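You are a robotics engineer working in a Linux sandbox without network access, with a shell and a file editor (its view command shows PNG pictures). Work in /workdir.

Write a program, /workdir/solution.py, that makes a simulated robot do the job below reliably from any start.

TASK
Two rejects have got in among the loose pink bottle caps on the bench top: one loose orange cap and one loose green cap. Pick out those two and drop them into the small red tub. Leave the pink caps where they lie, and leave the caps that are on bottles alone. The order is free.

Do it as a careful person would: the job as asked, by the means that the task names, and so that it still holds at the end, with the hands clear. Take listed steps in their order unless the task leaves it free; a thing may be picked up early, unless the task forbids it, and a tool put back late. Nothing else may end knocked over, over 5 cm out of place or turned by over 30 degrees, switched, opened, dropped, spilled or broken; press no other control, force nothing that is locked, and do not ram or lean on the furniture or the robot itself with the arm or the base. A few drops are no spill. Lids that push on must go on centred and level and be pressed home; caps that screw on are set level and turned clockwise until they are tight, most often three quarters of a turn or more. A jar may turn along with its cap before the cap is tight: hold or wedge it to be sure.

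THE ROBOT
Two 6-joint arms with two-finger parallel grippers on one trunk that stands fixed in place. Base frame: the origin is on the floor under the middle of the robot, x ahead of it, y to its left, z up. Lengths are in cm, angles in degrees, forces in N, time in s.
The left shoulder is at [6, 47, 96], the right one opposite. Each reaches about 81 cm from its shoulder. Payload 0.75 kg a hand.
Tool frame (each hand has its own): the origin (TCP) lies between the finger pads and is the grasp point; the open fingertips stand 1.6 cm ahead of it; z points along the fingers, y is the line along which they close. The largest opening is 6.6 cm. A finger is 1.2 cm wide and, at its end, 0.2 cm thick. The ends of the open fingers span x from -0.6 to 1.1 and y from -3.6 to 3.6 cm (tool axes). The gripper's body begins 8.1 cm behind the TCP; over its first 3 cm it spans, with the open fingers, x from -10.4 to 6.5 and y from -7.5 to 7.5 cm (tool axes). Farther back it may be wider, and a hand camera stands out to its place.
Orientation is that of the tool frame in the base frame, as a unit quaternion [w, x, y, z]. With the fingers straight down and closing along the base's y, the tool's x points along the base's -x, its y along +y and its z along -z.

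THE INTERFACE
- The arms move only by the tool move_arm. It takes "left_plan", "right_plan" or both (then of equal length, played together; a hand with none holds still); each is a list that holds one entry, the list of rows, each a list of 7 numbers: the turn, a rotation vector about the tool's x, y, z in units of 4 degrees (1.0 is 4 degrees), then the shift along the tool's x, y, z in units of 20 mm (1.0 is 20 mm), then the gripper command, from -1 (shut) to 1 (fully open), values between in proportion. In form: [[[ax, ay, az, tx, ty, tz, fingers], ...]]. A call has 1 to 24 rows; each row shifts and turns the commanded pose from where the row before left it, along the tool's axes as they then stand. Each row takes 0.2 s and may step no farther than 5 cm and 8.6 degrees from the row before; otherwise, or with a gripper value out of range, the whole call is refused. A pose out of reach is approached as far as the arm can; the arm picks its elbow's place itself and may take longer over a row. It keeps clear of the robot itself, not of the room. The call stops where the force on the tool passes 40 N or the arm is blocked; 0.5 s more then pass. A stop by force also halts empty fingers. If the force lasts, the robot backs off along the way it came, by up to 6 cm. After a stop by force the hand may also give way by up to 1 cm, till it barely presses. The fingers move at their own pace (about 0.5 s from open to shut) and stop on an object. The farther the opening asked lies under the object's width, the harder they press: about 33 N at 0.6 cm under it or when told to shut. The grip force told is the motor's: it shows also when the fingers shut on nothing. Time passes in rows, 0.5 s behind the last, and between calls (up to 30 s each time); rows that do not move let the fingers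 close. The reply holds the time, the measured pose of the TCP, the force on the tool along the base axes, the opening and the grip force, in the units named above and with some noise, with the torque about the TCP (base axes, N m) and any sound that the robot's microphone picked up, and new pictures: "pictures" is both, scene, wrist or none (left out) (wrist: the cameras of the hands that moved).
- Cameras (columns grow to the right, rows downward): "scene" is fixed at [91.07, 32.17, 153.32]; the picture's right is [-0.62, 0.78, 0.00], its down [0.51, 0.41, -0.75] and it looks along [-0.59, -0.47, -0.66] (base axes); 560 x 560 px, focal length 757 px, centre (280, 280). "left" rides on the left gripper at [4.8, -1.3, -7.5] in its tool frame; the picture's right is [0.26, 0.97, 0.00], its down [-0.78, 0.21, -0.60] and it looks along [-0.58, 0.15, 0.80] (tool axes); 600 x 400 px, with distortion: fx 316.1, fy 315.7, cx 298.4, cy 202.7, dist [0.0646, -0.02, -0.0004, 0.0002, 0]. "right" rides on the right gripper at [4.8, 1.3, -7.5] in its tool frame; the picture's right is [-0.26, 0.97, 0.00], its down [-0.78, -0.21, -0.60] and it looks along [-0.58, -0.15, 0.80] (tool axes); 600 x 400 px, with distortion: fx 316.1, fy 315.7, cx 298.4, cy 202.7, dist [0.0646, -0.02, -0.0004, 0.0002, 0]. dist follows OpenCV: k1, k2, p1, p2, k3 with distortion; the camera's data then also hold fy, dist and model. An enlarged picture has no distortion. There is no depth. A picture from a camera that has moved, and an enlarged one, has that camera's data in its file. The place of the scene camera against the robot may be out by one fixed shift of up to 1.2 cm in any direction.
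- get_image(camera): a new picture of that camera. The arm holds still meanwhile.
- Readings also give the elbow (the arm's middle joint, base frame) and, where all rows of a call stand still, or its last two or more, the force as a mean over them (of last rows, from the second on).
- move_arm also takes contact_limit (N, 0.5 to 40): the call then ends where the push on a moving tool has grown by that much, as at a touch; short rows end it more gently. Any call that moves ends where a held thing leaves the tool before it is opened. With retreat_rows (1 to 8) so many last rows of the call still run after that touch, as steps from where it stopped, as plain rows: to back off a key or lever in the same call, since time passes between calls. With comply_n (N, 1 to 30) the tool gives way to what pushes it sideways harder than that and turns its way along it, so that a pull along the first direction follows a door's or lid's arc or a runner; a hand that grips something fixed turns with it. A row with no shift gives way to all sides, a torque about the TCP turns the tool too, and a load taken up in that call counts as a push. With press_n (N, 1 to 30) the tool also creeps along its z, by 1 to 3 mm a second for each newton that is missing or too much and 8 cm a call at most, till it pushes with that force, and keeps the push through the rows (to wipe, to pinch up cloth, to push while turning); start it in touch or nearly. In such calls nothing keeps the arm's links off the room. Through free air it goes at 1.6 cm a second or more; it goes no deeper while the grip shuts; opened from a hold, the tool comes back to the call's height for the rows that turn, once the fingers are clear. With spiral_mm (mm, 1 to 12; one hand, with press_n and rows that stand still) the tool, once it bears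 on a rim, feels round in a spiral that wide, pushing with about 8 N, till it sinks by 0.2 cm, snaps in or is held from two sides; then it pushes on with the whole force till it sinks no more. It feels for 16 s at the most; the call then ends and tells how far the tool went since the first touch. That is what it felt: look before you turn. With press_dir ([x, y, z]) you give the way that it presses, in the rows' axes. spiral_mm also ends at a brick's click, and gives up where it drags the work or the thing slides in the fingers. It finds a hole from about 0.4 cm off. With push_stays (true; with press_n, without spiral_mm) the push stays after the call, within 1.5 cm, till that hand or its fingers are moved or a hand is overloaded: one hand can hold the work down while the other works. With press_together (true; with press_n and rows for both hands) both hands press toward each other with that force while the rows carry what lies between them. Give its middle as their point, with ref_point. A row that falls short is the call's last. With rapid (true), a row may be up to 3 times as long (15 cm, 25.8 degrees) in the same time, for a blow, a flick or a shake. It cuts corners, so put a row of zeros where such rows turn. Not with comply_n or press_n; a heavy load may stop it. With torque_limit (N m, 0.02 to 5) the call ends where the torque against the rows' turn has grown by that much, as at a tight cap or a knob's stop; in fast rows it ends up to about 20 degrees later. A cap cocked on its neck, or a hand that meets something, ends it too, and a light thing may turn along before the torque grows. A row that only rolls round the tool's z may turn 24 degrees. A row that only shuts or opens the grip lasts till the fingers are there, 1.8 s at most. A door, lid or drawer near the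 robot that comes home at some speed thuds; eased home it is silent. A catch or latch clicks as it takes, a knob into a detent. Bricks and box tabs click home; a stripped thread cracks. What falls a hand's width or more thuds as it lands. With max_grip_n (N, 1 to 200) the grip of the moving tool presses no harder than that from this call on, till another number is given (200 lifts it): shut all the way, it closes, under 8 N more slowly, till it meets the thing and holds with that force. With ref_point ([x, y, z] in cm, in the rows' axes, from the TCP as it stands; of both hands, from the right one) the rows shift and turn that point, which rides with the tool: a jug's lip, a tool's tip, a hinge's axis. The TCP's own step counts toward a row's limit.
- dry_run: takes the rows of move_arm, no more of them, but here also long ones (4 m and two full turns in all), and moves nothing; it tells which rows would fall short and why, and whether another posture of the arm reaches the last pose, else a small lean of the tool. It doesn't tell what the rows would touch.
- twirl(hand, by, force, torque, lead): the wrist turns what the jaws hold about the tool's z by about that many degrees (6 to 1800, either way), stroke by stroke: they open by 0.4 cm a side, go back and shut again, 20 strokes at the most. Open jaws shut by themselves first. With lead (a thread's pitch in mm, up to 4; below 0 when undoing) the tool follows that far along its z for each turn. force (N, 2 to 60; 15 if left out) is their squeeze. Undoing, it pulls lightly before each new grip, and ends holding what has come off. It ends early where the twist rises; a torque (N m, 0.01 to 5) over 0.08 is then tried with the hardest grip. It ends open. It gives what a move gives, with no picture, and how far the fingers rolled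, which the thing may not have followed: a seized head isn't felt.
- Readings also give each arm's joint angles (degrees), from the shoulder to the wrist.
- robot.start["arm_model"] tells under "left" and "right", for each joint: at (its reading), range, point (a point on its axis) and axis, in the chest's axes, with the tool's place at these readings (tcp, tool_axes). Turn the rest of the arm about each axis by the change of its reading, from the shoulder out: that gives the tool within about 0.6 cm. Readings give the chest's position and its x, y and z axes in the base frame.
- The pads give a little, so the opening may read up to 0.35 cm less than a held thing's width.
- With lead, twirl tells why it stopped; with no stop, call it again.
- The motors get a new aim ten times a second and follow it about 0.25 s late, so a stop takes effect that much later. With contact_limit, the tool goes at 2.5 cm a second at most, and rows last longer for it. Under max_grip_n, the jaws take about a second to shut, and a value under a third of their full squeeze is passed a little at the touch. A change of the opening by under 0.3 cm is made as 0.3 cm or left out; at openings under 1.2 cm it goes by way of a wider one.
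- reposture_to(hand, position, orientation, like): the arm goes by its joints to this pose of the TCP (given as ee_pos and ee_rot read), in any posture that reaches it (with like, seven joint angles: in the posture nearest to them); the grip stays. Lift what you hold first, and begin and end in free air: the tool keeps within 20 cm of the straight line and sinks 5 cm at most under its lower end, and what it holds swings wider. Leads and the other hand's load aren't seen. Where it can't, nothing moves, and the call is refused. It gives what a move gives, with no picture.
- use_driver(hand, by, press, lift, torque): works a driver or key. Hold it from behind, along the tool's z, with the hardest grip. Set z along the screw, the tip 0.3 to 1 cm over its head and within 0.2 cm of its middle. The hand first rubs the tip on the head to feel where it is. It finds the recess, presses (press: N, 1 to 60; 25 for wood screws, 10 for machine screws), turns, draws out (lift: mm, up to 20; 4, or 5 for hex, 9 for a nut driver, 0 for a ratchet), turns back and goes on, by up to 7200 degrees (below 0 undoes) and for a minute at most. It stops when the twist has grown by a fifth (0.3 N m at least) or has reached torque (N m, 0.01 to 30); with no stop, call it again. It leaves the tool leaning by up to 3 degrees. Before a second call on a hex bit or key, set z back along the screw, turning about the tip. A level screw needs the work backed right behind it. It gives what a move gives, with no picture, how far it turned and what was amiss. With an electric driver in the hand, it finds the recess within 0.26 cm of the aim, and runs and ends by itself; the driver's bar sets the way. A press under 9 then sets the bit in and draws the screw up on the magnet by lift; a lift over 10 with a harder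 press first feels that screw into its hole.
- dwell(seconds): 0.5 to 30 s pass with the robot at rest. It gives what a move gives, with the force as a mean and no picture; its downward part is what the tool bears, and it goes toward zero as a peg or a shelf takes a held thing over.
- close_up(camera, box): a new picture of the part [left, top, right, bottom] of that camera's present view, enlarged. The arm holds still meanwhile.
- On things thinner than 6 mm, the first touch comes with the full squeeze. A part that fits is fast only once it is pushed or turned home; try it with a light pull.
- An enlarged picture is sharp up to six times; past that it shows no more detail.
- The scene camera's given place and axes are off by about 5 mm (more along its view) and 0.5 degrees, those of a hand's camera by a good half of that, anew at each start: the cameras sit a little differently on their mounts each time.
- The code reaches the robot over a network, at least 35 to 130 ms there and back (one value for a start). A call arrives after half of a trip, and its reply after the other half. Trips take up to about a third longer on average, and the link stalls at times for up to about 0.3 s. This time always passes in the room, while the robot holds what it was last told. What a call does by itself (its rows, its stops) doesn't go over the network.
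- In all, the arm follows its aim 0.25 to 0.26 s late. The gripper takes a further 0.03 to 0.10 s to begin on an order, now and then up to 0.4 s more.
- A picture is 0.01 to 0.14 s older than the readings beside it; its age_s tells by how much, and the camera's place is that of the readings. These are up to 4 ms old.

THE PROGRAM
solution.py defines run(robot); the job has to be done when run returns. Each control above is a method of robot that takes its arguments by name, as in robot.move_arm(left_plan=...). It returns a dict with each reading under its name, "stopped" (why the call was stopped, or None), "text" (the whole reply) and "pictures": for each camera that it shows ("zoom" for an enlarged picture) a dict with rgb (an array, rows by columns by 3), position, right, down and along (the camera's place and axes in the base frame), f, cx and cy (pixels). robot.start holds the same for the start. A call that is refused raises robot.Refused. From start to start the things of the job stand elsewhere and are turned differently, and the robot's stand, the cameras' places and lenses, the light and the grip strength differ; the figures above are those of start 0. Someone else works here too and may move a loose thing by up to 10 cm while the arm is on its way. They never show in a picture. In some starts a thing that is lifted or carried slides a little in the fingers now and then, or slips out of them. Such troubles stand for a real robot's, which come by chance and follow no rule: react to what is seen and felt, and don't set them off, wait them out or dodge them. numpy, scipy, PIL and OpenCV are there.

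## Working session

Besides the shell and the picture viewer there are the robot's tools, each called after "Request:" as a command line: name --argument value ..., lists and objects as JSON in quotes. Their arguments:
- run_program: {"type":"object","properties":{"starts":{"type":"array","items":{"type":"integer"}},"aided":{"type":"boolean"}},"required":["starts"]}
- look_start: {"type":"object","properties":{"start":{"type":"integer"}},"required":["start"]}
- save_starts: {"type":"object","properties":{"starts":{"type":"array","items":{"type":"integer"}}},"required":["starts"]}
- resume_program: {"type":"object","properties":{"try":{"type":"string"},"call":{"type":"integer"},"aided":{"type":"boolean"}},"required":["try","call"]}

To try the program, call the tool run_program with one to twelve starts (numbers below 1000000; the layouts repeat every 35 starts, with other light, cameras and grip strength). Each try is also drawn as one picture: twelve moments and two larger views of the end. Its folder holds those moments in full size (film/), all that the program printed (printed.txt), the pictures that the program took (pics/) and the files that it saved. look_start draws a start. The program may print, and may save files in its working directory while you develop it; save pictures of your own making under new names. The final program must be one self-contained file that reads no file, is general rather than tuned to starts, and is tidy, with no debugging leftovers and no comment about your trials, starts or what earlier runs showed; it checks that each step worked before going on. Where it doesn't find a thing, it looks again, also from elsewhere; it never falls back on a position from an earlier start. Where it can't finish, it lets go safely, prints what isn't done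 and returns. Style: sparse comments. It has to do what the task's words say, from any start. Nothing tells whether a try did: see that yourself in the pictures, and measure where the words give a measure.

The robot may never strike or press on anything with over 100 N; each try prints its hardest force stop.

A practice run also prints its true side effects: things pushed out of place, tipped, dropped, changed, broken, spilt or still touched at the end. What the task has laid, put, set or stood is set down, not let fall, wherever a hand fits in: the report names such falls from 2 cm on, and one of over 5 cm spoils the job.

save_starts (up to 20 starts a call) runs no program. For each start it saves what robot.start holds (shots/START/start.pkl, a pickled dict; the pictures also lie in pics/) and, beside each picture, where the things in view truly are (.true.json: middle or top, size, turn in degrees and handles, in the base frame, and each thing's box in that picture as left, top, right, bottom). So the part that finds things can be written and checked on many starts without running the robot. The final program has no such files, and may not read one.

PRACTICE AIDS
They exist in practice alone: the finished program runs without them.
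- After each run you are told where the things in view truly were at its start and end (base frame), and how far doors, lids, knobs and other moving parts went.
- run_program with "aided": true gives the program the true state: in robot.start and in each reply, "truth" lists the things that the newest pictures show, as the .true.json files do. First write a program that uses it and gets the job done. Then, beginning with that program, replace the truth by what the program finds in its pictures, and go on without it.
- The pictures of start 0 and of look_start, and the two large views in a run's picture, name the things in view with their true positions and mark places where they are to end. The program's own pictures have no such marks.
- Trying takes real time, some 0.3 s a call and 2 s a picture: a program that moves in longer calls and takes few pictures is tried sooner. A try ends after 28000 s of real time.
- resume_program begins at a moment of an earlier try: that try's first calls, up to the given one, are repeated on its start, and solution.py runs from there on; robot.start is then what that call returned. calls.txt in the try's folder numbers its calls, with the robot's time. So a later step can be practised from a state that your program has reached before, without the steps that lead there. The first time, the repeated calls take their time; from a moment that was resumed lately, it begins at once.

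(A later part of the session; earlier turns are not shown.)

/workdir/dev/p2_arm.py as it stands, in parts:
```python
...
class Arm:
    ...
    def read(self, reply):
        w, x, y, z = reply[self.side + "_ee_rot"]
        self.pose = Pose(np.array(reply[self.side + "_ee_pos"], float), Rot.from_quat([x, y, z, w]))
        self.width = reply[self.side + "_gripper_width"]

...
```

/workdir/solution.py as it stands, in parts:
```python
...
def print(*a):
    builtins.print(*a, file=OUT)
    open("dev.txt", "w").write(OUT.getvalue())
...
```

```bash
cd /workdir && sh dev/build.sh final && wc solution.py && cat dev/build.sh && cat solution.py | sed -n 1,420p
```

```text
  867  4729 40593 solution.py
cd /workdir
if [ "$1" = final ]; then cat dev/p1_vision.py dev/p2_arm.py dev/p3_job.py | grep -v '#DEV' > solution.py
else cat dev/p1_vision.py dev/p2_arm.py dev/p3_job.py dev/p4_dev.py $1 > solution.py; fi
python3 -c "import solution"
"""Pick the loose orange and green caps off the bench and drop them into the red tub."""
from collections import Counter, namedtuple

import cv2
import numpy as np
from scipy.ndimage import map_coordinates, maximum_filter
from scipy.optimize import least_squares
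from scipy.spatial.transform import Rotation as Rot

BENCH_Z = 88.0
CAP_R, CAP_H = 2.05, 1.6
TUB_HALF, TUB_H, TUB_CORNER, TUB_WALL = np.array([6.53, 5.92]), 6.0, 1.7, 0.85
RIM_Z = BENCH_Z + TUB_H
AREA = (36.0, 80.0, -58.0, 58.0)
BENCH_TINT = np.float32([0.945, 0.99, 1.066])
HUES = {"orange": (7, 58), "green": (118, 190), "pink": (275, 344), "red": (345, 366)}
HUES_IN_TUB = {"orange": (11, 58), "green": (60, 185)}
REJECTS = ("orange", "green")
UP = np.array([0.0, 0.0, 1.0])

Cap = namedtuple("Cap", "centre axis support")
Tub = namedtuple("Tub", "centre yaw support")


def unit(v):
    return v / np.linalg.norm(v, axis=-1, keepdims=True)


def flat_dist(a, b):
    return float(np.hypot(a[0] - b[0], a[1] - b[1]))


def crosswise(axis):
    first = unit(np.cross(axis, np.eye(3)[np.argmin(np.abs(axis))]))
    return np.array([first, np.cross(axis, first)])


def cap_points(centre, axis):
    a = np.linspace(0, 2 * np.pi, 48, endpoint=False)
    ring = CAP_R * np.c_[np.cos(a), np.sin(a)] @ crosswise(axis)
    return centre + np.vstack([ring + axis * CAP_H / 2, ring - axis * CAP_H / 2])


def foot(cap):
    """The point under the cap's middle at the height on which it rests."""
    return np.append(cap.centre[:2], cap_points(cap.centre, cap.axis)[:, 2].min())


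def surest(fits, least):
    return max((fit for fit in fits if fit.support > least), key=lambda fit: fit.support, default=None)


def lies_flat(cap):
    return cap.axis[2] > 0.98


def on_bench(cap):
    return abs(foot(cap)[2] - BENCH_Z) < 4.5


def tub_ring(centre, yaw, inset, height):
    a = np.radians([q + d for q in (0, 90, 180, 270) for d in (1, 23, 45, 67, 89)])
    out = np.c_[np.cos(a), np.sin(a)]
    xy = np.sign(out) * (TUB_HALF - TUB_CORNER) + out * (TUB_CORNER - inset)
    c, s = np.cos(yaw), np.sin(yaw)
    return centre + np.c_[xy @ [[c, s], [-s, c]], np.full(len(a), height)]


def tub_bodies(centre, yaw):
    lip, walls = [(0, TUB_H - 0.3), (0, TUB_H - 0.7)], [(0.45, TUB_H - 0.7), (0.6, 0)]
    return [np.vstack([tub_ring(centre, yaw, *ring) for ring in part]) for part in (lip, walls)]


def finger_bodies(opening):
    """The tapered ends of both fingers in the tool frame."""
    sections = [((0.04, 1.04), (0.0, 0.16), 1.6), ((-1.8, 2.0), (0.5, 2.5), -3.4)]
    one = np.array([[x, opening / 2 + y, z] for xs, ys, z in sections for x in xs for y in ys])
    return [one, one * [1, -1, 1]]


class Outline:
    """The convex hull of some pixels."""

    def __init__(self, px):
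        self.corners = px[cv2.convexHull(px.astype(np.float32), returnPoints=False)[:, 0]]
        sides = np.roll(self.corners, -1, 0) - self.corners
        self.lengths = np.linalg.norm(sides, axis=1) + 1e-9
        self.along = sides / self.lengths[:, None]
        self.normals = self.along[:, ::-1] * [1, -1]

    def distance(self, px):
        return (px @ self.normals.T - (self.corners * self.normals).sum(1)).max(1)

    def samples(self, count):
        arc = np.r_[0, np.cumsum(self.lengths)]
        at = (np.arange(count) + 0.5) * arc[-1] / count
        i = np.searchsorted(arc, at) - 1
        return self.corners[i] + self.along[i] * (at - arc[i])[:, None], self.normals[i]


class View:
    """One picture, undistorted and white-balanced, with its camera."""

    def __init__(self, pic, lift=0.02):
        self.lift = lift
        self.pos = np.array(pic["position"], float)
        self.axes = np.array([pic["right"], pic["down"], pic["along"]], float)
        self.f = np.array([pic["f"], pic.get("fy", pic["f"])], float)
        self.c = np.array([pic["cx"], pic["cy"]], float)
        rgb = np.ascontiguousarray(pic["rgb"], np.uint8)
        if pic.get("dist") is not None:
            k = np.array([[self.f[0], 0, self.c[0]], [0, self.f[1], self.c[1]], [0, 0, 1]])
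            maps = cv2.initUndistortRectifyMap(
                k, np.array(pic["dist"], float), None, k, rgb.shape[1::-1], cv2.CV_32FC1)
            rgb = cv2.remap(rgb, *maps, cv2.INTER_LINEAR, borderMode=cv2.BORDER_REPLICATE)
        rgb = cv2.GaussianBlur(rgb.astype(np.float32), (0, 0), 0.7)
        high, low = rgb.max(2), rgb.min(2)
        grey = (high - low < 0.22 * high) & (low > 90) & (high < 245)
        if grey.sum() > 2000:
            cast = np.median(rgb[grey] / rgb[grey].mean(1, keepdims=True), axis=0) / BENCH_TINT
            rgb = np.minimum(rgb / cast, 255 / cast.max())
        self.glare = low > 225
        self.hue, sat, self.value = cv2.split(cv2.cvtColor(rgb, cv2.COLOR_RGB2HSV))
        self.sat = sat * self.value / (self.value + 25)
        self.hidden = np.zeros(self.hue.shape, bool)

    def project(self, points):
        q = (np.asarray(points) - self.pos) @ self.axes.T
        return q[..., :2] / np.maximum(q[..., 2:], 0.3) * self.f + self.c

    def scale(self, point):
        return self.f[0] / max((point - self.pos) @ self.axes[2], 4.0)

    def on_plane(self, px, z):
        ray = np.append((np.asarray(px) - self.c) / self.f, 1) @ self.axes
        return self.pos + ray * (z - self.pos[2]) / min(ray[2], -1e-3)

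    def grounded(self, cap):
        """The cap slid along its line of sight until it rests on the bench."""
        return cap._replace(centre=self.on_plane(self.project(cap.centre), cap.centre[2] - foot(cap)[2] + BENCH_Z))

    def region(self, points):
        mask = np.zeros(self.hue.shape, np.uint8)
        cv2.fillConvexPoly(mask, cv2.convexHull(np.round(self.project(points)).astype(np.int32)), 1)
        return mask > 0

    def colour(self, name):
        """How strongly each pixel shows that colour."""
        low, high = HUES[name]
        return np.where(((self.hue - low) % 360 <= high - low) & ~self.hidden,
                        np.minimum(self.sat, 0.5), 0).astype(np.float32)

    def fit_outline(self, shape, start, spread, strength, blocked, reaches):
        """Fit the outline of the convex bodies shape(params) to the edge of a patch.

        Returns the parameters and the share of the outline that lies on that edge.
        """
        start, spread = np.array(start, float), np.array(spread, float)
        params = start
        blocked = (blocked | self.hidden).astype(np.float32)

        def outlines(p):
            return [Outline(self.project(body)) for body in shape(p)]

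        for reach in reaches:
            scale = self.scale(shape(params)[0].mean(0))
            bodies = outlines(params)
            base, normal = map(np.vstack, zip(*(body.samples(72) for body in bodies)))
            outer = np.min([body.distance(base) for body in bodies], 0) > -0.1
            base, normal = base[outer], normal[outer]

            span = max(reach * scale, 2.0) + 2
            steps = np.arange(-span, span + 0.1, 0.5)
            rays = (base[:, None] + normal[:, None] * steps[:, None]).transpose(2, 0, 1)[::-1]
            profile = map_coordinates(strength, rays, order=1, mode="nearest")
            drop = cv2.filter2D(profile, -1, np.float32([[1, 1, 1, 1, 0, -1, -1, -1, -1]]) / 4,
                                borderType=cv2.BORDER_REPLICATE)
            edge = base + normal * steps[drop.argmax(1), None]
            beyond = map_coordinates(blocked, (edge + 2.5 * normal).T[::-1], order=1, cval=1)
            edge = edge[(drop.max(1) > 0.035) & (beyond < 0.3)]
            if len(edge) < 12:
                return params, 0.0
            tolerance = 0.4 + 0.045 * scale
            width = max(tolerance, 0.25 * reach * scale)

            def misses(p):
                return np.min([body.distance(edge) for body in outlines(p)], 0)

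            def residuals(p):
                m = misses(p) / width
                return np.r_[np.sign(m) * np.sqrt(np.log1p(m * m)), (p - start) / spread]

            params = least_squares(residuals, params, x_scale=spread, max_nfev=8).x
        in_view = max((beyond < 0.3).sum(), 0.65 * len(base))
        return params, float((np.abs(misses(params)) < 2 * tolerance).sum() / in_view)

    def cap_spots(self, name):
        """Places on the bench where a cap-sized patch of that colour shows, best first."""
        cell = 0.3
        x, y = np.meshgrid(np.arange(*AREA[:2], cell), np.arange(*AREA[2:], cell))
        grid = np.dstack([x, y, np.full(x.shape, BENCH_Z + CAP_H / 2)])
        patch = np.clip((self.colour(name) - 0.03) / 0.05, 0, 1)
        plan = cv2.remap(patch, self.project(grid).astype(np.float32), None, cv2.INTER_LINEAR)
        r = np.hypot(*np.mgrid[-14:15, -14:15]) * cell
        disc, ring = r < 1.9, (r > 3.1) & (r < 4.0)
        score = cv2.filter2D(plan, -1, np.float32(disc / disc.sum() - ring / ring.sum()),
                             borderType=cv2.BORDER_REPLICATE)
        score = cv2.GaussianBlur(score, (0, 0), 1.0)
        peaks = (score == maximum_filter(score, 15)) & (score > 0.2)
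        return grid[peaks][np.argsort(-score[peaks])][:8]

    def fit_cap(self, name, centre, axis=UP, lift=2.0, swing=0.05):
        """Refine a guess at a cap; lift (cm) and swing (rad) say how unsure its height and axis are."""
        def points(p):
            return cap_points(p[:3], unit(axis + p[3:] @ crosswise(axis)))

        strength, blocked = self.colour(name), self.colour("red") > 0.35
        p, support = self.fit_outline(lambda p: [points(p)], [*centre, 0, 0], [3, 3, lift, swing, swing],
                                      strength, blocked, (1.0, 0.6, 0.3, 0.2))
        inside = self.region(points(p)) & ~self.hidden & ~blocked & ~self.glare
        fill = (strength[inside] > 0.04).sum() / max(inside.sum(), 1)
        return Cap(p[:3], unit(axis + p[3:] @ crosswise(axis)), support * min(1.0, fill / 0.8))

    def fit_tipped_cap(self, name, centre):
        axes = [unit(np.array([np.cos(a), np.sin(a), 0.2])) for a in np.arange(5) * 2 * np.pi / 5]
        centre = self.on_plane(self.project(centre), BENCH_Z + CAP_R)
        return surest([self.fit_cap(name, centre, axis, max(self.lift, 0.3), 0.5) for axis in axes], 0.8)

    def find_caps(self, name, least):
        """Loose caps of that colour, surest first; only if none lies flat, those on their side."""
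        def sure(caps):
            return sorted((cap for cap in caps if cap and cap.support > least and on_bench(cap)),
                          key=lambda cap: -cap.support)

        spots = self.cap_spots(name)
        return (sure(self.fit_cap(name, spot, lift=self.lift) for spot in spots)
                or sure(self.fit_tipped_cap(name, spot) for spot in spots[:3] if name in REJECTS))

    def find_tub(self, last=None):
        patches = cv2.morphologyEx(np.uint8(self.colour("red") > 0.4), cv2.MORPH_OPEN, np.ones((3, 3)))
        _, _, stats, middles = cv2.connectedComponentsWithStats(patches)
        tubs = [self.fit_tub(last.centre, last.yaw, doubt) for doubt in (1.0, 3.0)] if last else []
        for i in 1 + np.argsort(-stats[1:, cv2.CC_STAT_AREA])[:3]:
            x, y, _ = spot = self.on_plane(middles[i], BENCH_Z + TUB_H / 2)
            size = stats[i, cv2.CC_STAT_AREA] / self.scale(spot) ** 2
            if size > 30 and AREA[0] < x < AREA[1] and AREA[2] < y < AREA[3]:
                tubs += [self.fit_tub([x, y, BENCH_Z], yaw) for yaw in np.arange(6) * np.pi / 6]
        return surest(tubs, 0.4)

    def fit_tub(self, centre, yaw, doubt=3.0):
        red = np.maximum(self.colour("red") - 0.2, 0)
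        robot = (self.value < 95) & (self.sat < 0.2)
        p, support = self.fit_outline(lambda p: tub_bodies(p[:3], p[3]), [*centre, yaw],
                                      [6, 6, 2, 2], red, robot, np.geomspace(doubt, 0.3, 5))
        middle = self.on_plane(self.project(p[:3] + UP * TUB_H / 2), BENCH_Z + TUB_H / 2)
        return Tub(middle - UP * TUB_H / 2, p[3], support * (abs(p[2] - BENCH_Z) < 5))

    def shows_inside(self, tub, name):
        """Whether that colour shows in the tub's mouth. The fringe where green meets red is not orange."""
        scale = self.scale(tub.centre)
        mouth = self.region(tub_ring(tub.centre, tub.yaw, TUB_WALL, TUB_H - 0.3)) & ~self.hidden
        mouth &= (self.sat > 0.15) & (self.value > 45)
        patches = {colour: np.uint8(mouth & (self.hue > low) & (self.hue < high))
                   for colour, (low, high) in HUES_IN_TUB.items()}
        patches["orange"] &= cv2.distanceTransform(1 - patches["green"], cv2.DIST_L2, 3) > 0.6 * scale
        patches["orange"] &= self.value > 80
        area = cv2.morphologyEx(patches[name], cv2.MORPH_OPEN, np.ones((3, 3))).sum() / scale ** 2
        return area > 1.0


OPEN, RELEASE = 6.6, 5.0
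GRIP_N = 20
TIP = np.array([0.54, 0.0, 1.6])
EASY_REACH, MAX_REACH, MIN_WRIST_BEND = 54.0, 58.5, 10.0
SLACK = np.radians([[0.1, 0.5], [1.5, 3.8], [0.4, 1.6]])

Pose = namedtuple("Pose", "pos rot")


def place(pose, points):
    return pose.pos + pose.rot.apply(points)


def in_tool(pose, points):
    return pose.rot.inv().apply(points - pose.pos)


def shifted(pose, shift):
    return Pose(pose.pos + shift, pose.rot)


def backed(pose, distance):
    return Pose(place(pose, [0, 0, -distance]), pose.rot)


def carried(pose, held):
    return Cap(place(pose, held.centre), pose.rot.apply(held.axis), held.support)


def leaning(yaw, tilt):
    """Fingers down and closing level, then swung by tilt toward the heading yaw."""
    return Rot.from_euler("ZY", [yaw, 180 - tilt], degrees=True)


def hand_points(opening):
    """Points on the fingers, and on the rest of the hand, in the tool frame."""
    def box(*spans):
        axes = [np.linspace(a, b, int(np.ceil((b - a) / 2.2)) + 1) for a, b in spans]
        return np.stack(np.meshgrid(*axes), -1).reshape(-1, 3)

    fingers = [body[:4] + t * (body[4:] - body[:4])
               for body in finger_bodies(opening) for t in np.linspace(0, 1, 9)]
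    root = box((-2.4, 3.0), (opening / 2 + 0.6, opening / 2 + 2.7), (-5.6, -4.4))
    rail = box((-2.0, 2.4), (-7.5, 7.5), (-7.4, -7.4))
    plate = box((-3.5, 3.5), (-7.5, 7.5), (-9.6, -9.6))
    camera = box((4.4, 6.5), (-2.5, 2.5), (-9.0, -7.0))
    bracket = box((-11.3, -6.0), (-2.5, 2.5), (-9.6, -9.6))
    return np.vstack(fingers), np.vstack([root, root * [1, -1, 1], rail, plate, camera, bracket])


def tub_side(tub, points):
    """Level distance from the tub's outer edge, below zero inside."""
    c, s = np.cos(tub.yaw), np.sin(tub.yaw)
    q = np.abs((points[..., :2] - tub.centre[:2]) @ [[c, -s], [s, c]]) - (TUB_HALF - TUB_CORNER)
    return np.linalg.norm(np.maximum(q, 0), axis=-1) + np.minimum(q.max(-1), 0) - TUB_CORNER


def gap(side, above):
    """Distance from an upright solid, given the distances from its side and from its top."""
    return np.hypot(np.maximum(side, 0), np.maximum(above, 0)) + np.minimum(np.maximum(side, above), 0)


class Arm:
    """Moves one hand, leading the waist, shoulder and elbow by what friction holds them back."""

    def __init__(self, robot, side):
        self.robot, self.side = robot, side
        self.sign = 1 if side == "left" else -1
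        model = robot.start["arm_model"][side]
        chain = np.array([model["point"][i] for i in (1, 3, 5)] + [model["tcp"]])
        self.upper, self.fore, self.tool = np.linalg.norm(np.diff(chain, axis=0), axis=1)
        self.shoulder = robot.start["chest position"] + chain[0] @ np.array(robot.start["chest axes"])
        self.read(robot.start)
        self.command, self.opening = self.pose, OPEN
        self.leads = np.radians([[-0.12, 0.12], [-0.5, 2.1], [-0.4, 0.6]])
        self.mount = np.zeros(3)

    def read(self, reply):
        w, x, y, z = reply[self.side + "_ee_rot"]
        self.pose = Pose(np.array(reply[self.side + "_ee_pos"], float), Rot.from_quat([x, y, z, w]))
        self.width = reply[self.side + "_gripper_width"]

    def heading(self, point):
        return np.degrees(np.arctan2(point[1] - self.shoulder[1], point[0] - self.shoulder[0]))

    def stretch(self, pose):
        return np.linalg.norm(backed(pose, self.tool).pos - self.shoulder, axis=-1)

    def joints(self, pose):
        """Waist heading, upper arm elevation and elbow bend."""
        x, y, z = (backed(pose, self.tool).pos - self.shoulder).T
        cosine = (x * x + y * y + z * z - self.upper ** 2 - self.fore ** 2) / (2 * self.upper * self.fore)
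        bend = np.arccos(np.clip(cosine, -1, 1))
        rise = np.arctan2(self.fore * np.sin(bend), self.upper + self.fore * np.cos(bend))
        return np.array([np.arctan2(y, x), np.arctan2(z, np.hypot(x, y)) + rise, bend])

    def wrist(self, pose):
        """The tool's turn against the forearm."""
        q = self.joints(pose)
        return Rot.from_euler("ZY", np.array([q[0], q[2] - q[1]]).T).inv() * pose.rot

    def can_take(self, pose):
        """Within reach, and with the wrist bent down so that it cannot flip over."""
        droop = -self.wrist(pose).apply([0, 0, 1])[..., 2]
        return (self.stretch(pose) <= MAX_REACH) & (droop > np.sin(np.radians(MIN_WRIST_BEND)))

    def pose_at(self, q, wrist):
        upper, fore = Rot.from_euler("ZY", [[q[0], -q[1]], [q[0], q[2] - q[1]]])
        at = self.shoulder + upper.apply([self.upper, 0, 0]) + fore.apply([self.fore, 0, 0])
        return backed(Pose(at, fore * wrist), -self.tool)

    def load(self, q):
        """Factors on the leads: raising the shoulder takes more the farther out the hand is."""
        reach = self.upper * np.cos(q[1]) + self.fore * np.cos(q[1] - q[2])
        return np.array([[1, 1], [1, max(reach, 15) / 50], [1, 1]])

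    def resync(self):
        lead = (self.leads * self.load(self.joints(self.pose))).mean(1)
        self.command = self.pose_at(self.joints(self.pose) + lead, self.wrist(self.pose))

    def send(self, commands, **options):
        """Run through the commanded poses; False if the arm stopped or fell short."""
        rows = []
        for goal in commands:
            for pose in between(self.command, goal, 4.8, 8.3):
                turn = (self.command.rot.inv() * pose.rot).as_rotvec(degrees=True) / 4
                shift = in_tool(self.command, pose.pos) / 2
                rows.append([*turn.tolist(), *shift.tolist(), 2 * self.opening / OPEN - 1])
                self.command = pose
        for i in range(0, len(rows), 24):
            reply = self.robot.move_arm(**{self.side + "_plan": [rows[i:i + 24]]}, **options)
            self.read(reply)
            if reply["stopped"] or "out of reach" in reply["text"]:
                self.resync()
                return False
        if np.linalg.norm(self.pose.pos - self.command.pos) > 7:
            self.resync()
            return False
        return True

    def glide(self, goal, step):
        path = [self.pose] + between(self.pose, goal, step, 6.0)
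        path[-1:] = between(path[-2], path[-1], step / 2.5, 2.4)
        angles = [self.joints(pose) for pose in path]
        lead = self.joints(self.command) - angles[0]
        wrist_lead = self.wrist(self.pose).inv() * self.wrist(self.command)
        commands, ways, mark, turned = [], np.full(3, -1), angles[0].copy(), angles[0].copy()
        for pose, now, then in zip(path, angles, angles[1:] + angles[-1:]):
            for j in range(3):
                if abs(then[j] - mark[j]) > np.radians(0.08):
```

```bash
cd /workdir && sed -n 420,870p solution.py
```

```text
                if abs(then[j] - mark[j]) > np.radians(0.08):
                    way = int(then[j] > mark[j])
                    if way != ways[j]:
                        ways[j], turned[j] = way, mark[j]
                    mark[j], lead[j] = then[j], (self.leads * self.load(now))[j, way]
            commands.append(self.pose_at(now + lead, self.wrist(pose) * wrist_lead))
        if not self.send(commands):
            return False

        q = self.joints(self.pose)
        lead = self.joints(self.command) - q
        for j in np.flatnonzero(ways >= 0):
            way, sign = ways[j], 2 * ways[j] - 1
            seen = lead[j] / self.load(q)[j, way]
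            slid = sign * (q[j] - turned[j]) > np.radians(0.08 if turned[j] == angles[0][j] else 3.0)
            if step <= 2.5 and (slid or sign * (seen - self.leads[j, way]) > 0):
                slack = np.clip(sign * (seen - self.leads[j, 1 - way]), *SLACK[j])
                self.leads[j, way], self.leads[j, 1 - way] = seen, seen - sign * slack
        return True

    def move(self, goal, step=2.5, within=2.0, tries=4):
        for _ in range(tries):
            held = self.holding()
            arrived = self.glide(goal, step)
            if held and not self.holding():
                return False
            if arrived and np.linalg.norm(self.pose.pos - goal.pos) < within:
                return True
            step = min(step, 1.5)
        return False

    def raised(self, pose):
        """The pose above this one at which the hand and what it holds pass over the tub."""
        lowest = place(pose, np.vstack(hand_points(OPEN)))[:, 2].min()
        if self.holding():
            lowest = min(lowest, place(pose, TIP)[2] - CAP_R)
        pose = shifted(pose, UP * max(0, RIM_Z + 3 - lowest))
        inward = unit((self.shoulder - pose.pos) * [1, 1, 0])
        return shifted(pose, inward * max(0, self.stretch(pose) - MAX_REACH - 0.5))

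    def rise(self):
        goal = self.raised(self.pose)
        return goal.pos[2] < self.pose.pos[2] + 1 or self.move(goal, 1.8, within=1.2)

    def travel(self, goal, step=3.5):
        over = self.raised(goal)
        if not (self.rise() and self.move(over, step)):
            return False
        return over.pos[2] < goal.pos[2] + 0.3 or self.move(goal, 1.5)

    def reposture(self, goal):
        x, y, z, w = goal.rot.as_quat().tolist()
        try:
            self.read(self.robot.reposture_to(hand=self.side, position=goal.pos.tolist(), orientation=[w, x, y, z]))
        except self.robot.Refused:
            return
        self.resync()

    def grip(self, opening):
        self.opening = opening
        for _ in range(3):
            if self.send([self.command] * 3, max_grip_n=GRIP_N):
                return

    def let_go(self):
        if self.opening == 0:
            self.grip(RELEASE)
        self.rise()
        if self.opening != OPEN:
            self.grip(OPEN)

    def holding(self):
        return self.opening == 0 and 0.8 < self.width < 2 * CAP_R + 0.6

    def view(self):
        """The hand camera's picture, with the camera's place corrected from where the fingers show."""
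        view = View(self.robot.get_image(camera=self.side)["pictures"][self.side], lift=2.0)
        view.pos = view.pos + self.pose.rot.apply(self.mount)
        fingers = finger_bodies(self.width)
        if self.opening == OPEN:
            dark = np.clip(1 - view.value / 255, 0.45, 0.75).astype(np.float32)
            error, support = view.fit_outline(
                lambda p: [place(self.pose, body + p) for body in fingers], np.zeros(3), [0.3] * 3,
                dark, view.value < 70, (0.9, 0.5, 0.25, 0.15))
            if support > 0.55:
                self.mount = self.mount - error
                view.pos = view.pos - self.pose.rot.apply(error)
        for body in fingers:
            view.hidden |= view.region(place(self.pose, body))
        view.hidden = cv2.dilate(view.hidden.astype(np.uint8), np.ones((5, 5))) > 0
        return view


def between(a, b, step, turn):
    """Poses from just after a up to b, no farther apart than step (cm) and turn (degrees)."""
    shift, spin = b.pos - a.pos, (a.rot.inv() * b.rot).as_rotvec()
    count = int(max(np.linalg.norm(shift) / step, np.degrees(np.linalg.norm(spin)) / turn)) + 1
    return [Pose(a.pos + t * shift, a.rot * Rot.from_rotvec(t * spin))
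            for t in np.arange(1, count + 1) / count]


Grasp = namedtuple("Grasp", "cost yaw tilt clearance")
Release = namedtuple("Release", "cost pose")


def grasp_pose(cap, yaw, tilt):
    """Fingertips on both sides of the cap, just over the bench and level with it."""
    rot = leaning(yaw, tilt)
    lean = rot.apply([0, 0, 1]) * [1, 1, 0]
    flat = cap.axis[2] > 0.98
    depth = CAP_H / 2 if flat else cap.centre[2] - foot(cap)[2] - 0.2
    tip = 0.4 * lean + UP * (0.3 + 0.5 * np.linalg.norm(lean) - depth)
    level = Rot.from_rotvec(np.clip(np.cross(UP, cap.axis), -0.12, 0.12) * flat)
    return Pose(cap.centre + level.apply(tip - rot.apply(TIP)), level * rot)


def plan_grasp(arm, cap, tub, others, liked_turn=0):
    """The heading and lean that reach a cap easily and keep the hand clear of its neighbours."""
    fingers, body = hand_points(OPEN)
    sight = np.linspace([4.8, 0, -7.5], [1.5, 0, 0], 6)
    hand = np.vstack([fingers, body, sight])
    swept = np.vstack([hand - [0, 0, back] for back in (0, 2, 4, 7)])
    doubt = np.tile(0.08 * np.linalg.norm(hand - TIP, axis=1), 4)
    bench, best = foot(cap)[2], None
    for turn in range(-120, 121, 10):
        for tilt in range(-15, 51, 5):
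            yaw = arm.heading(cap.centre) + turn
            pose = grasp_pose(cap, yaw, tilt)
            floor = place(pose, body)[:, 2].min() - bench - 0.8
            if floor < 0 or not arm.can_take(pose):
                continue
            points = place(pose, swept)
            gaps = [gap(tub_side(tub, points), points[:, 2] - bench - TUB_H)]
            gaps += [gap(np.linalg.norm(points[:, :2] - other[:2], axis=1) - CAP_R,
                         points[:, 2] - bench - CAP_H) for other in others]
            clearance = min((np.min(gaps, 0) - doubt).min(), floor)
            cost = (6 * max(0, 1.8 - clearance) ** 2 + 0.4 * max(0, arm.stretch(pose) - EASY_REACH) ** 2
                    + ((turn - liked_turn) / 60) ** 2 + ((tilt - 25) / 25) ** 2)
            if best is None or cost < best.cost:
                best = Grasp(cost, yaw, tilt, clearance)
    return best


def plan_release(arm, tub, held):
    """The pose that brings a held cap lowest into the tub without touching it."""
    hand = np.vstack(hand_points(RELEASE))
    cap = cap_points(held.centre, held.axis)[::3]
    doubt = 0.06 * np.linalg.norm(hand - TIP, axis=1)
    heading = arm.heading(tub.centre)
    out = np.array([np.cos(np.radians(heading)), np.sin(np.radians(heading)), 0])
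    spots = np.array([tub.centre + out * r + UP * z
                      for r in np.arange(-2.5, 2.1, 0.5) for z in np.arange(2, 11.1, 0.5)])
    best = None
    for turn in (-20, -10, 0, 10, 20):
        for tilt in range(10, 81, 5):
            rot = leaning(heading + turn, tilt)
            at = spots - rot.apply(held.centre)
            points, rim = at[:, None] + rot.apply(hand), at[:, None] + rot.apply(cap)
            wall = np.abs(tub_side(tub, points) + TUB_WALL / 2) - TUB_WALL / 2
            clearance = (gap(wall, points[..., 2] - tub.centre[2] - TUB_H) - doubt).min(1)
            margin = -tub_side(tub, rim).max(1) - TUB_WALL
            fall = rim[..., 2].min(1) - tub.centre[2]
            stretch = arm.stretch(Pose(at, rot))
            cost = (np.maximum(fall, 1.3) + 0.25 * np.maximum(0, stretch - EASY_REACH) ** 2
                    + 10 * np.maximum(0, 1.0 - clearance) ** 2 + 3 * np.maximum(0, 2.0 - margin) ** 2
                    + (turn / 40) ** 2)
            cost[~arm.can_take(Pose(at, rot)) | (clearance < 0.5) | (margin < 0.9)] = np.inf
            i = cost.argmin()
            if cost[i] < (best.cost if best else np.inf):
                best = Release(cost[i], Pose(at[i], rot))
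    return best


Sight = namedtuple("Sight", "cap tub others")
IN_HAND = Cap(TIP - [0.1, 0, 0.4], leaning(0, 25).inv().apply(UP), 0.0)
CAMERAS_AGREE = 4.0


def moved(thing, shift):
    return thing._replace(centre=thing.centre + shift)


def anchored(sight, cap):
    """The same layout, shifted onto a better estimate of its cap."""
    shift = foot(cap) - foot(sight.cap)
    return Sight(cap, sight.tub and moved(sight.tub, shift), [other + shift for other in sight.others])


class Job:
    def __init__(self, robot):
        self.robot = robot
        self.arms = [Arm(robot, "left"), Arm(robot, "right")]
        self.scene = View(robot.start["pictures"]["scene"])
        self.tub = self.scene.find_tub()
        self.done, self.handled, self.last_seen, self.tries = set(), set(), {}, Counter()

    def by_nearness(self, point):
        return sorted(self.arms, key=lambda arm: flat_dist(arm.shoulder, point))

    def park(self, arm):
        """Draw the arm back, out of the other arm's way and out of the scene camera's view."""
        bench = np.array([[x, y, BENCH_Z] for x in (45, 65) for y in (-25, -10, 5, 20)])
        sight_lines = np.linspace(self.scene.pos, bench, 30).reshape(-1, 3)

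        def room(pose):
            parts = place(pose, [[0, 0, 0], [-10, 0, -11], [0, 0, -20]])
            return min(18, np.linalg.norm(parts[:, None] - sight_lines, axis=2).min())

        poses = [Pose(arm.shoulder + Rot.from_euler("z", yaw, degrees=True).apply([26, 0, 16]), leaning(yaw, 5))
                 for yaw in np.array([-20, -35, 0, 20, 40]) * arm.sign]
        goal = max(poses, key=room)
        if np.linalg.norm(arm.pose.pos - goal.pos) > 3 and not arm.travel(goal, 4.0):
            arm.reposture(goal)

    def look_at_scene(self):
        self.scene = View(self.robot.get_image(camera="scene")["pictures"]["scene"])
        tub = self.scene.find_tub(self.tub)
        self.tub = tub or self.tub
        return tub

    def overview(self, arm, point):
        for other in self.arms:
            if other is not arm:
                self.park(other)
        out = unit((point - arm.shoulder) * [1, 1, 0]) * np.clip(flat_dist(point, arm.shoulder) - 12, 30, 47)
        arm.travel(Pose(np.append((arm.shoulder + out)[:2], BENCH_Z + 19), leaning(arm.heading(point), 5)))
        return arm.view()

    def sight(self, view, colour, tub, least):
        """The loose cap of that colour in this view and what lies around it."""
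        caps = [view.grounded(cap) for cap in view.find_caps(colour, least)]
        cap = surest([cap for cap in caps
                      if flat_dist(self.by_nearness(cap.centre)[0].shoulder, cap.centre) < 76
                      and not (tub and tub_side(tub, cap.centre) < 0)], least)
        if not cap:
            return None
        others = [view.grounded(other).centre for name in ("pink", *REJECTS) if name != colour
                  for other in view.find_caps(name, 0.3 if name == "pink" else 0.6)]
        return Sight(cap, tub, [other for other in others if flat_dist(other, cap.centre) > 3.2])

    def confirm(self, view, tub, colour):
        if tub and colour in self.handled and view.shows_inside(tub, colour):
            self.done.add(colour)
        return colour in self.done

    def best_arm(self, colour, sight, current=None):
        sight = sight._replace(tub=sight.tub or self.tub)

        def cost(arm):
            grasp, release = plan_grasp(arm, *sight), plan_release(arm, sight.tub, IN_HAND)
            return ((grasp.cost if grasp else 1000) + (release.cost if release else 30)
                    + 3 * self.tries[colour, arm.side] - 8 * (arm is current))

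        return min(self.arms, key=cost) if sight.tub else self.by_nearness(sight.cap.centre)[0]

    def search(self, colour, everywhere):
        """Look for a reject until it shows in the tub or on the bench.

        For one on the bench, gives the arm to take it, what that arm's camera sees,
        and the cap's place as the scene camera would tell it, if that is known.
        """
        for arm in self.arms:
            self.park(arm)
        tub = self.look_at_scene()
        far = self.sight(self.scene, colour, tub, 0.5)
        if far and far.cap.support > 0.8:
            self.done.discard(colour)
        elif self.confirm(self.scene, tub, colour):
            return None

        looks = [(self.best_arm(colour, far), far.cap.centre)] if far else []
        places = [self.last_seen[colour]] if colour in self.last_seen else []
        if self.tub and colour in self.handled:
            looks += [(arm, self.tub.centre) for arm in self.by_nearness(self.tub.centre)]
        if self.tub:
            places.append(self.tub.centre + 11 * unit((self.tub.centre - self.scene.pos) * [1, 1, 0]))
        looks += [(self.by_nearness(point)[0], point) for point in places]
        if everywhere:
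            looks += [(arm, np.array([56, y * arm.sign, BENCH_Z]))
                      for arm in self.arms for y in (-14, 4, 20, 36)]

        may_change_arm = True
        while looks:
            arm, point = looks.pop(0)
            view = self.overview(arm, point)
            seen = view.find_tub(tub)
            self.tub = tub or seen or self.tub
            near = self.sight(view, colour, seen, 0.6)
            if self.confirm(view, seen, colour):
                return None
            if not near or not self.tub:
                continue
            self.last_seen[colour] = near.cap.centre
            if far and flat_dist(far.cap.centre, near.cap.centre) < CAMERAS_AGREE + 2:
                both, in_scene = anchored(far, near.cap), far.cap.centre
                near = Sight(near.cap, both.tub or seen or self.tub, near.others + both.others)
            else:
                in_scene = near.cap.centre + tub.centre - seen.centre if tub and seen else None
                near = near._replace(tub=seen or self.tub)
            better = self.best_arm(colour, near, arm) if may_change_arm else arm
            if better is arm:
                return arm, near, in_scene
            may_change_arm = False
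            looks.insert(0, (better, near.cap.centre))
        return None

    def close_look(self, arm, colour, cap, within):
        """The cap as the hand camera now shows it, unless it has gone from its place."""
        view = arm.view()
        seen = view.fit_cap(colour, cap.centre, UP if lies_flat(cap) else cap.axis)
        if seen.support < 0.7:
            fits = [seen] + view.find_caps(colour, 0.5)
            seen = surest([fit for fit in fits if flat_dist(fit.centre, cap.centre) < 12], 0.5)
        if not seen or flat_dist(seen.centre, cap.centre) > within:
            return None
        return seen

    def pick(self, arm, colour, cap, grasp):
        """Steer the fingers round the cap by the hand camera and shut them; gives the cap as last seen."""
        for i, back in enumerate((4.5, 2.2, 0, 0, 0), 1):
            if not arm.move(backed(grasp_pose(cap, grasp.yaw, grasp.tilt), back), 1.2, within=1.2 if back else 3):
                return None
            seen = self.close_look(arm, colour, cap, 1.5)
            if not seen:
                return None
            if seen.support > min(0.8, cap.support - 0.1):
                cap = seen
            miss = place(arm.pose, TIP) - place(grasp_pose(cap, grasp.yaw, grasp.tilt), TIP)
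            if np.hypot(*miss[:2]) < 0.15 + 0.08 * i and miss[2] < 0.1 * i:
                arm.grip(0)
                return cap if arm.holding() else None
        return None

    def in_hand(self, arm, colour, held):
        seen = arm.view().fit_cap(colour, *carried(arm.pose, held)[:2], 0.5, 0.15)
        if seen.support < 0.7 or np.linalg.norm(in_tool(arm.pose, seen.centre) - TIP) > CAP_R:
            return held
        return Cap(in_tool(arm.pose, seen.centre), arm.pose.rot.inv().apply(seen.axis), seen.support)

    def deliver(self, arm, colour, held, tub, scene_shift):
        """Carry the cap into the tub's mouth and let go, if this arm gets it there."""
        goal = None
        for _ in range(5):
            seen = self.look_at_scene()
            if goal:
                cap = carried(arm.pose, held)
                shown = self.scene.fit_cap(colour, cap.centre - scene_shift, cap.axis, 0.02, 0.1)
                if shown.support > 0.75:
                    scene_shift = cap.centre - shown.centre
            tub = moved(seen, scene_shift) if seen else tub
            release = plan_release(arm, tub, held)
            if not release:
                return
            before, goal = goal, release.pose
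            if before and flat_dist(place(before, TIP), place(goal, TIP)) < 1.0:
                break
            arm.travel(arm.raised(goal), 2.0)
            if not arm.holding():
                return
        if flat_dist(arm.pose.pos, goal.pos) < 4 and arm.move(shifted(goal, UP * 2), 1.2, within=0.8):
            arm.move(goal, 1.0, within=1.2)

        seen = self.look_at_scene()
        tub = moved(seen, scene_shift) if seen and seen.support > 0.7 else tub
        cap = carried(arm.pose, held)
        if arm.holding() and tub_side(tub, cap.centre) < -TUB_WALL - CAP_R and foot(cap)[2] < RIM_Z + 4:
            arm.grip(RELEASE)

    def put_down(self, arm, held, sight):
        """Set the cap back on the bench, within the other arm's reach if there is room."""
        other = self.arms[arm is self.arms[0]]
        front = min(sight.cap.centre[0] + 0.5, tub_ring(*sight.tub[:2], 0, 0)[:, 0].min() + 3)
        spots = np.array([[front + x, y, foot(sight.cap)[2] + CAP_H / 2]
                          for x in range(8) for y in range(-15, 16)])
        room = np.min([tub_side(sight.tub, spots)]
                      + [np.linalg.norm((spots - cap)[:, :2], axis=1) - CAP_R for cap in sight.others], 0)
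        reach = np.max([np.linalg.norm((spots - each.shoulder)[:, :2], axis=1) for each in self.arms], 0)
        order = np.argsort(reach - np.minimum(room, 8))

        options = []
        for spot in [*spots[order[room[order] > 4.5]][:12:2], foot(sight.cap) + UP * CAP_H / 2]:
            mine, theirs = (plan_grasp(each, Cap(spot, UP, 1.0), *sight[1:]) for each in (arm, other))
            if mine:
                options.append((mine.cost + min(theirs.cost if theirs else 50, 50), spot, mine))
        for _, spot, grasp in sorted(options, key=lambda option: option[0])[:3]:
            rot = leaning(grasp.yaw, grasp.tilt)
            goal = Pose(spot - rot.apply(held.centre), rot)
            lowest = min(foot(carried(goal, held))[2], place(goal, np.vstack(finger_bodies(RELEASE)))[:, 2].min())
            goal = shifted(goal, UP * (spot[2] - CAP_H / 2 + 0.4 - lowest))
            if arm.travel(shifted(goal, UP * 2), 2.0) and arm.move(goal, 1.0, within=1.2):
                arm.grip(RELEASE)
            if not arm.holding():
                return

    def transfer(self, colour, arm, sight, in_scene):
        """One try at taking the cap to the tub."""
        grasp = plan_grasp(arm, *sight, (0, 0, 30, -30)[self.tries[colour, arm.side] % 4])
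        self.tries[colour, arm.side] += 1
        if not grasp or not arm.travel(backed(grasp_pose(sight.cap, grasp.yaw, grasp.tilt), 8.5), 2.5):
            return
        cap = self.close_look(arm, colour, sight.cap, CAMERAS_AGREE)
        if not cap:
            return
        if in_scene is not None:
            self.look_at_scene()
            fits = [fit for fit in self.scene.find_caps(colour, 0.3)
                    if flat_dist(fit.centre, cap.centre) < CAMERAS_AGREE]
            if surest(fits, 0.8):
                in_scene = fits[0].centre

        cap = self.pick(arm, colour, cap, grasp)
        if not cap:
            return
        self.handled.add(colour)
        taken_at, sight = arm.pose, anchored(sight, cap)
        held = Cap(in_tool(arm.pose, cap.centre) * [1, 0, 1], arm.pose.rot.inv().apply(cap.axis), 1.0)
        scene_shift = UP * (foot(cap)[2] - BENCH_Z)
        if in_scene is not None and flat_dist(cap.centre, in_scene) < CAMERAS_AGREE:
            scene_shift[:2] = (cap.centre - in_scene)[:2]
        if arm.rise():
            held = self.in_hand(arm, colour, held)
            self.deliver(arm, colour, held, sight.tub, scene_shift)
        if arm.holding():
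            self.put_down(arm, held, sight._replace(tub=moved(self.tub, scene_shift)))
        if arm.holding():
            arm.travel(shifted(taken_at, UP * 0.3), 2.0)

    def remove(self, colour):
        """Try until the cap shows in the tub, can't be found, or the tries are used up."""
        for left in reversed(range(6)):
            found = self.search(colour, False)
            if not found and colour not in self.done:
                found = self.search(colour, True)
            if not found or not left:
                return
            self.transfer(colour, *found)
            found[0].let_go()


def run(robot):
    job = Job(robot)
    for colour in 2 * REJECTS:
        job.remove(colour)
    for arm in job.arms:
        job.park(arm)
    for colour in REJECTS:
        if colour not in job.done:
            print(f"Not done: the {colour} cap was not seen in the red tub.")
```

```bash
cd /workdir && sed -i 's/    flat = cap.axis\[2\] > 0.98/    flat = lies_flat(cap)/' dev/p3_job.py dev/p2_arm.py && sh dev/build.sh final && grep -n "lies_flat" solution.py && awk 'length > 118' solution.py; python3 -m pyflakes solution.py 2>&1 | head; python3 - <<'E'
import ast,re
src=open('/workdir/solution.py').read()
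t=ast.parse(src)
names=[n.name for n in ast.walk(t) if isinstance(n,(ast.FunctionDef,ast.ClassDef))]
for n in t.body:
    if isinstance(n,ast.Assign):
        for x in ast.walk(n.targets[0]):
            if isinstance(x,ast.Name): names.append(x.id)
print([n for n in names if len(re.findall(r'\b'+n+r'\b',src))<2])
E
```

```text
53:def lies_flat(cap):
529:    flat = lies_flat(cap)
729:        seen = view.fit_cap(colour, cap.centre, UP if lies_flat(cap) else cap.axis)
python3.13: No module named pyflakes
['run']
```

Request:
run_program --starts '[117,118,119,120,121,122,123,124]'

```text
start 117: the program ran to its end; ended at 85 s after 58 calls; force stops 0; side effects: none; picture: runs/015_start117/film.png
truly, at the start (base frame, cm): spare cap middle [46.2, 12.0, 88.8], turned 90.0 degrees; cup middle [59.5, 1.5, 91.0], turned -178.0 degrees; spare cap middle [56.0, -11.1, 88.8], turned 19.0 degrees; spare cap middle [51.0, -23.0, 88.8], turned -90.0 degrees; spare cap middle [51.0, 23.0, 88.8], turned -90.0 degrees; spare cap middle [61.0, 14.0, 88.8], turned -90.0 degrees; spare cap middle [62.0, -17.0, 88.8], turned -90.0 degrees; spare cap middle [61.0, 25.0, 88.8], turned -90.0 degrees
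truly, at the end (base frame, cm): spare cap middle [61.9, -1.3, 89.2], turned 40.0 degrees; cup middle [59.5, 1.5, 91.0], turned -178.0 degrees; spare cap middle [62.2, 3.7, 89.2], turned 158.0 degrees; spare cap middle [51.0, -23.0, 88.8], turned -90.0 degrees; spare cap middle [51.0, 23.0, 88.8], turned -90.0 degrees; spare cap middle [61.0, 25.0, 88.8], turned -90.0 degrees; spare cap middle [62.0, -17.0, 88.8], turned -90.0 degrees

start 118: the program ran to its end; ended at 104 s after 69 calls; force stops 0; side effects: none; picture: runs/015_start118/film.png
truly, at the start (base frame, cm): spare cap middle [53.2, 3.5, 88.8], turned 46.0 degrees; cup middle [55.3, -12.0, 91.0], turned -10.0 degrees; spare cap middle [46.3, -24.7, 88.8], turned 116.0 degrees; spare cap middle [51.0, -33.0, 88.8], turned -90.0 degrees; spare cap middle [62.0, -27.0, 88.8], turned -90.0 degrees; bottle cap middle [75.0, 64.0, 97.3], turned 155.0 degrees; pill bottle middle [75.0, 64.0, 92.9], turned 155.0 degrees
truly, at the end (base frame, cm): spare cap middle [58.2, -13.4, 89.2], turned 38.0 degrees; cup middle [55.3, -12.0, 91.0], turned -10.0 degrees; spare cap middle [56.0, -11.4, 90.1], turned 139.0 degrees; spare cap middle [51.0, -33.0, 88.8], turned -90.0 degrees; spare cap middle [51.0, 13.0, 88.8], turned -90.0 degrees; spare cap middle [62.0, -27.0, 88.8], turned -90.0 degrees; spare cap middle [61.0, 15.0, 88.8], turned -90.0 degrees

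start 119: the program ran to its end; ended at 87 s after 58 calls; force stops 0; side effects: none; picture: runs/015_start119/film.png
truly, at the start (base frame, cm): spare cap middle [45.9, 4.0, 88.8], turned 115.0 degrees; cup middle [50.8, -7.6, 91.0], turned 104.0 degrees; spare cap middle [63.2, -14.1, 88.8], turned 66.0 degrees; spare cap middle [51.0, 13.0, 88.8], turned -90.0 degrees; spare cap middle [61.0, 4.0, 88.8], turned -90.0 degrees; spare cap middle [61.0, 15.0, 88.8], turned -90.0 degrees; spare cap middle [51.0, -33.0, 88.8], turned -90.0 degrees
truly, at the end (base frame, cm): spare cap middle [53.2, -9.0, 89.2], turned -121.0 degrees; cup middle [50.8, -7.6, 91.0], turned 104.0 degrees; spare cap middle [49.4, -6.7, 89.2], turned 4.0 degrees; spare cap middle [51.0, -33.0, 88.8], turned -90.0 degrees; spare cap middle [51.0, 13.0, 88.8], turned -90.0 degrees; spare cap middle [62.0, -27.0, 88.8], turned -90.0 degrees; spare cap middle [61.0, 15.0, 88.8], turned -90.0 degrees

start 120: the program ran to its end; ended at 108 s after 67 calls; force stops 0; side effects: none; picture: runs/015_start120/film.png
truly, at the start (base frame, cm): spare cap middle [51.7, 6.0, 88.8], turned 132.0 degrees; cup middle [62.2, -6.5, 91.0], turned 38.0 degrees; spare cap middle [49.8, -14.8, 88.8], turned 111.0 degrees; spare cap middle [56.0, -28.0, 88.8], turned -90.0 degrees
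truly, at the end (base frame, cm): spare cap middle [59.4, -5.6, 89.2], turned 81.0 degrees; cup middle [62.2, -6.5, 91.0], turned 38.0 degrees; spare cap middle [62.2, -5.9, 90.1], turned 103.0 degrees; spare cap middle [56.0, -28.0, 88.8], turned -90.0 degrees; spare cap middle [56.0, 18.0, 88.8], turned -90.0 degrees

start 121: the program ran to its end; ended at 83 s after 58 calls; force stops 0; side effects: none; picture: runs/015_start121/film.png
truly, at the start (base frame, cm): spare cap middle [57.0, 13.9, 88.8], turned -49.0 degrees; cup middle [57.5, 1.3, 91.0], turned 62.0 degrees; spare cap middle [55.6, -23.1, 88.8], turned -89.0 degrees; spare cap middle [61.0, -23.0, 88.8], turned -90.0 degrees
truly, at the end (base frame, cm): spare cap middle [58.3, 1.0, 89.2], turned -27.0 degrees; cup middle [57.5, 1.3, 91.0], turned 62.0 degrees; spare cap middle [59.0, 4.0, 90.1], turned -62.0 degrees; spare cap middle [61.0, -23.0, 88.8], turned -90.0 degrees; spare cap middle [61.0, 23.0, 88.8], turned -90.0 degrees

start 122: the program ran to its end; ended at 105 s after 69 calls; force stops 0; side effects: none; picture: runs/015_start122/film.png
truly, at the start (base frame, cm): spare cap middle [55.1, 9.0, 88.8], turned -13.0 degrees; cup middle [62.0, -2.7, 91.0], turned -162.0 degrees; spare cap middle [65.4, -15.0, 88.8], turned -2.0 degrees; spare cap middle [61.0, -28.0, 88.8], turned -90.0 degrees; spare cap middle [61.0, 18.0, 88.8], turned -90.0 degrees
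truly, at the end (base frame, cm): spare cap middle [66.0, -3.2, 89.2], turned -138.0 degrees; cup middle [62.0, -2.7, 91.0], turned -162.0 degrees; spare cap middle [63.6, 0.6, 89.2], turned -18.0 degrees; spare cap middle [61.0, -28.0, 88.8], turned -90.0 degrees; spare cap middle [61.0, 18.0, 88.8], turned -90.0 degrees

start 123: the program ran to its end; ended at 81 s after 58 calls; force stops 0; side effects: none; picture: runs/015_start123/film.png
truly, at the start (base frame, cm): spare cap middle [47.7, -0.8, 88.8], turned 149.0 degrees; cup middle [59.7, -1.5, 91.0], turned -113.0 degrees; spare cap middle [53.9, -16.4, 88.8], turned -96.0 degrees; spare cap middle [51.0, 23.0, 88.8], turned -90.0 degrees; spare cap middle [51.0, -23.0, 88.8], turned -90.0 degrees; spare cap middle [61.0, 14.0, 88.8], turned -90.0 degrees; spare cap middle [62.0, -17.0, 88.8], turned -90.0 degrees; spare cap middle [61.0, 25.0, 88.8], turned -90.0 degrees
truly, at the end (base frame, cm): spare cap middle [61.6, -2.2, 89.2], turned 122.0 degrees; cup middle [59.7, -1.5, 91.0], turned -113.0 degrees; spare cap middle [59.1, -1.6, 90.2], turned -92.0 degrees; spare cap middle [51.0, -23.0, 88.8], turned -90.0 degrees; spare cap middle [51.0, 23.0, 88.8], turned -90.0 degrees; spare cap middle [62.0, -17.0, 88.8], turned -90.0 degrees

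start 124: the program ran to its end; ended at 83 s after 58 calls; force stops 0; side effects: none; picture: runs/015_start124/film.png
truly, at the start (base frame, cm): spare cap middle [45.2, 7.2, 88.8], turned -17.0 degrees; cup middle [53.6, -9.2, 91.0], turned 149.0 degrees; spare cap middle [55.3, -27.4, 88.8], turned -5.0 degrees; spare cap middle [51.0, 13.0, 88.8], turned -90.0 degrees; spare cap middle [51.0, -33.0, 88.8], turned -90.0 degrees; spare cap middle [62.0, -27.0, 88.8], turned -90.0 degrees; spare cap middle [61.0, 4.0, 88.8], turned -90.0 degrees; spare cap middle [61.0, 15.0, 88.8], turned -90.0 degrees
truly, at the end (base frame, cm): spare cap middle [51.4, -11.1, 89.2], turned 2.0 degrees; cup middle [53.6, -9.2, 91.0], turned 149.0 degrees; spare cap middle [53.9, -8.5, 90.0], turned 20.0 degrees; spare cap middle [51.0, -33.0, 88.8], turned -90.0 degrees; spare cap middle [51.0, 13.0, 88.8], turned -90.0 degrees; spare cap middle [62.0, -27.0, 88.8], turned -90.0 degrees; spare cap middle [61.0, 15.0, 88.8], turned -90.0 degrees
```

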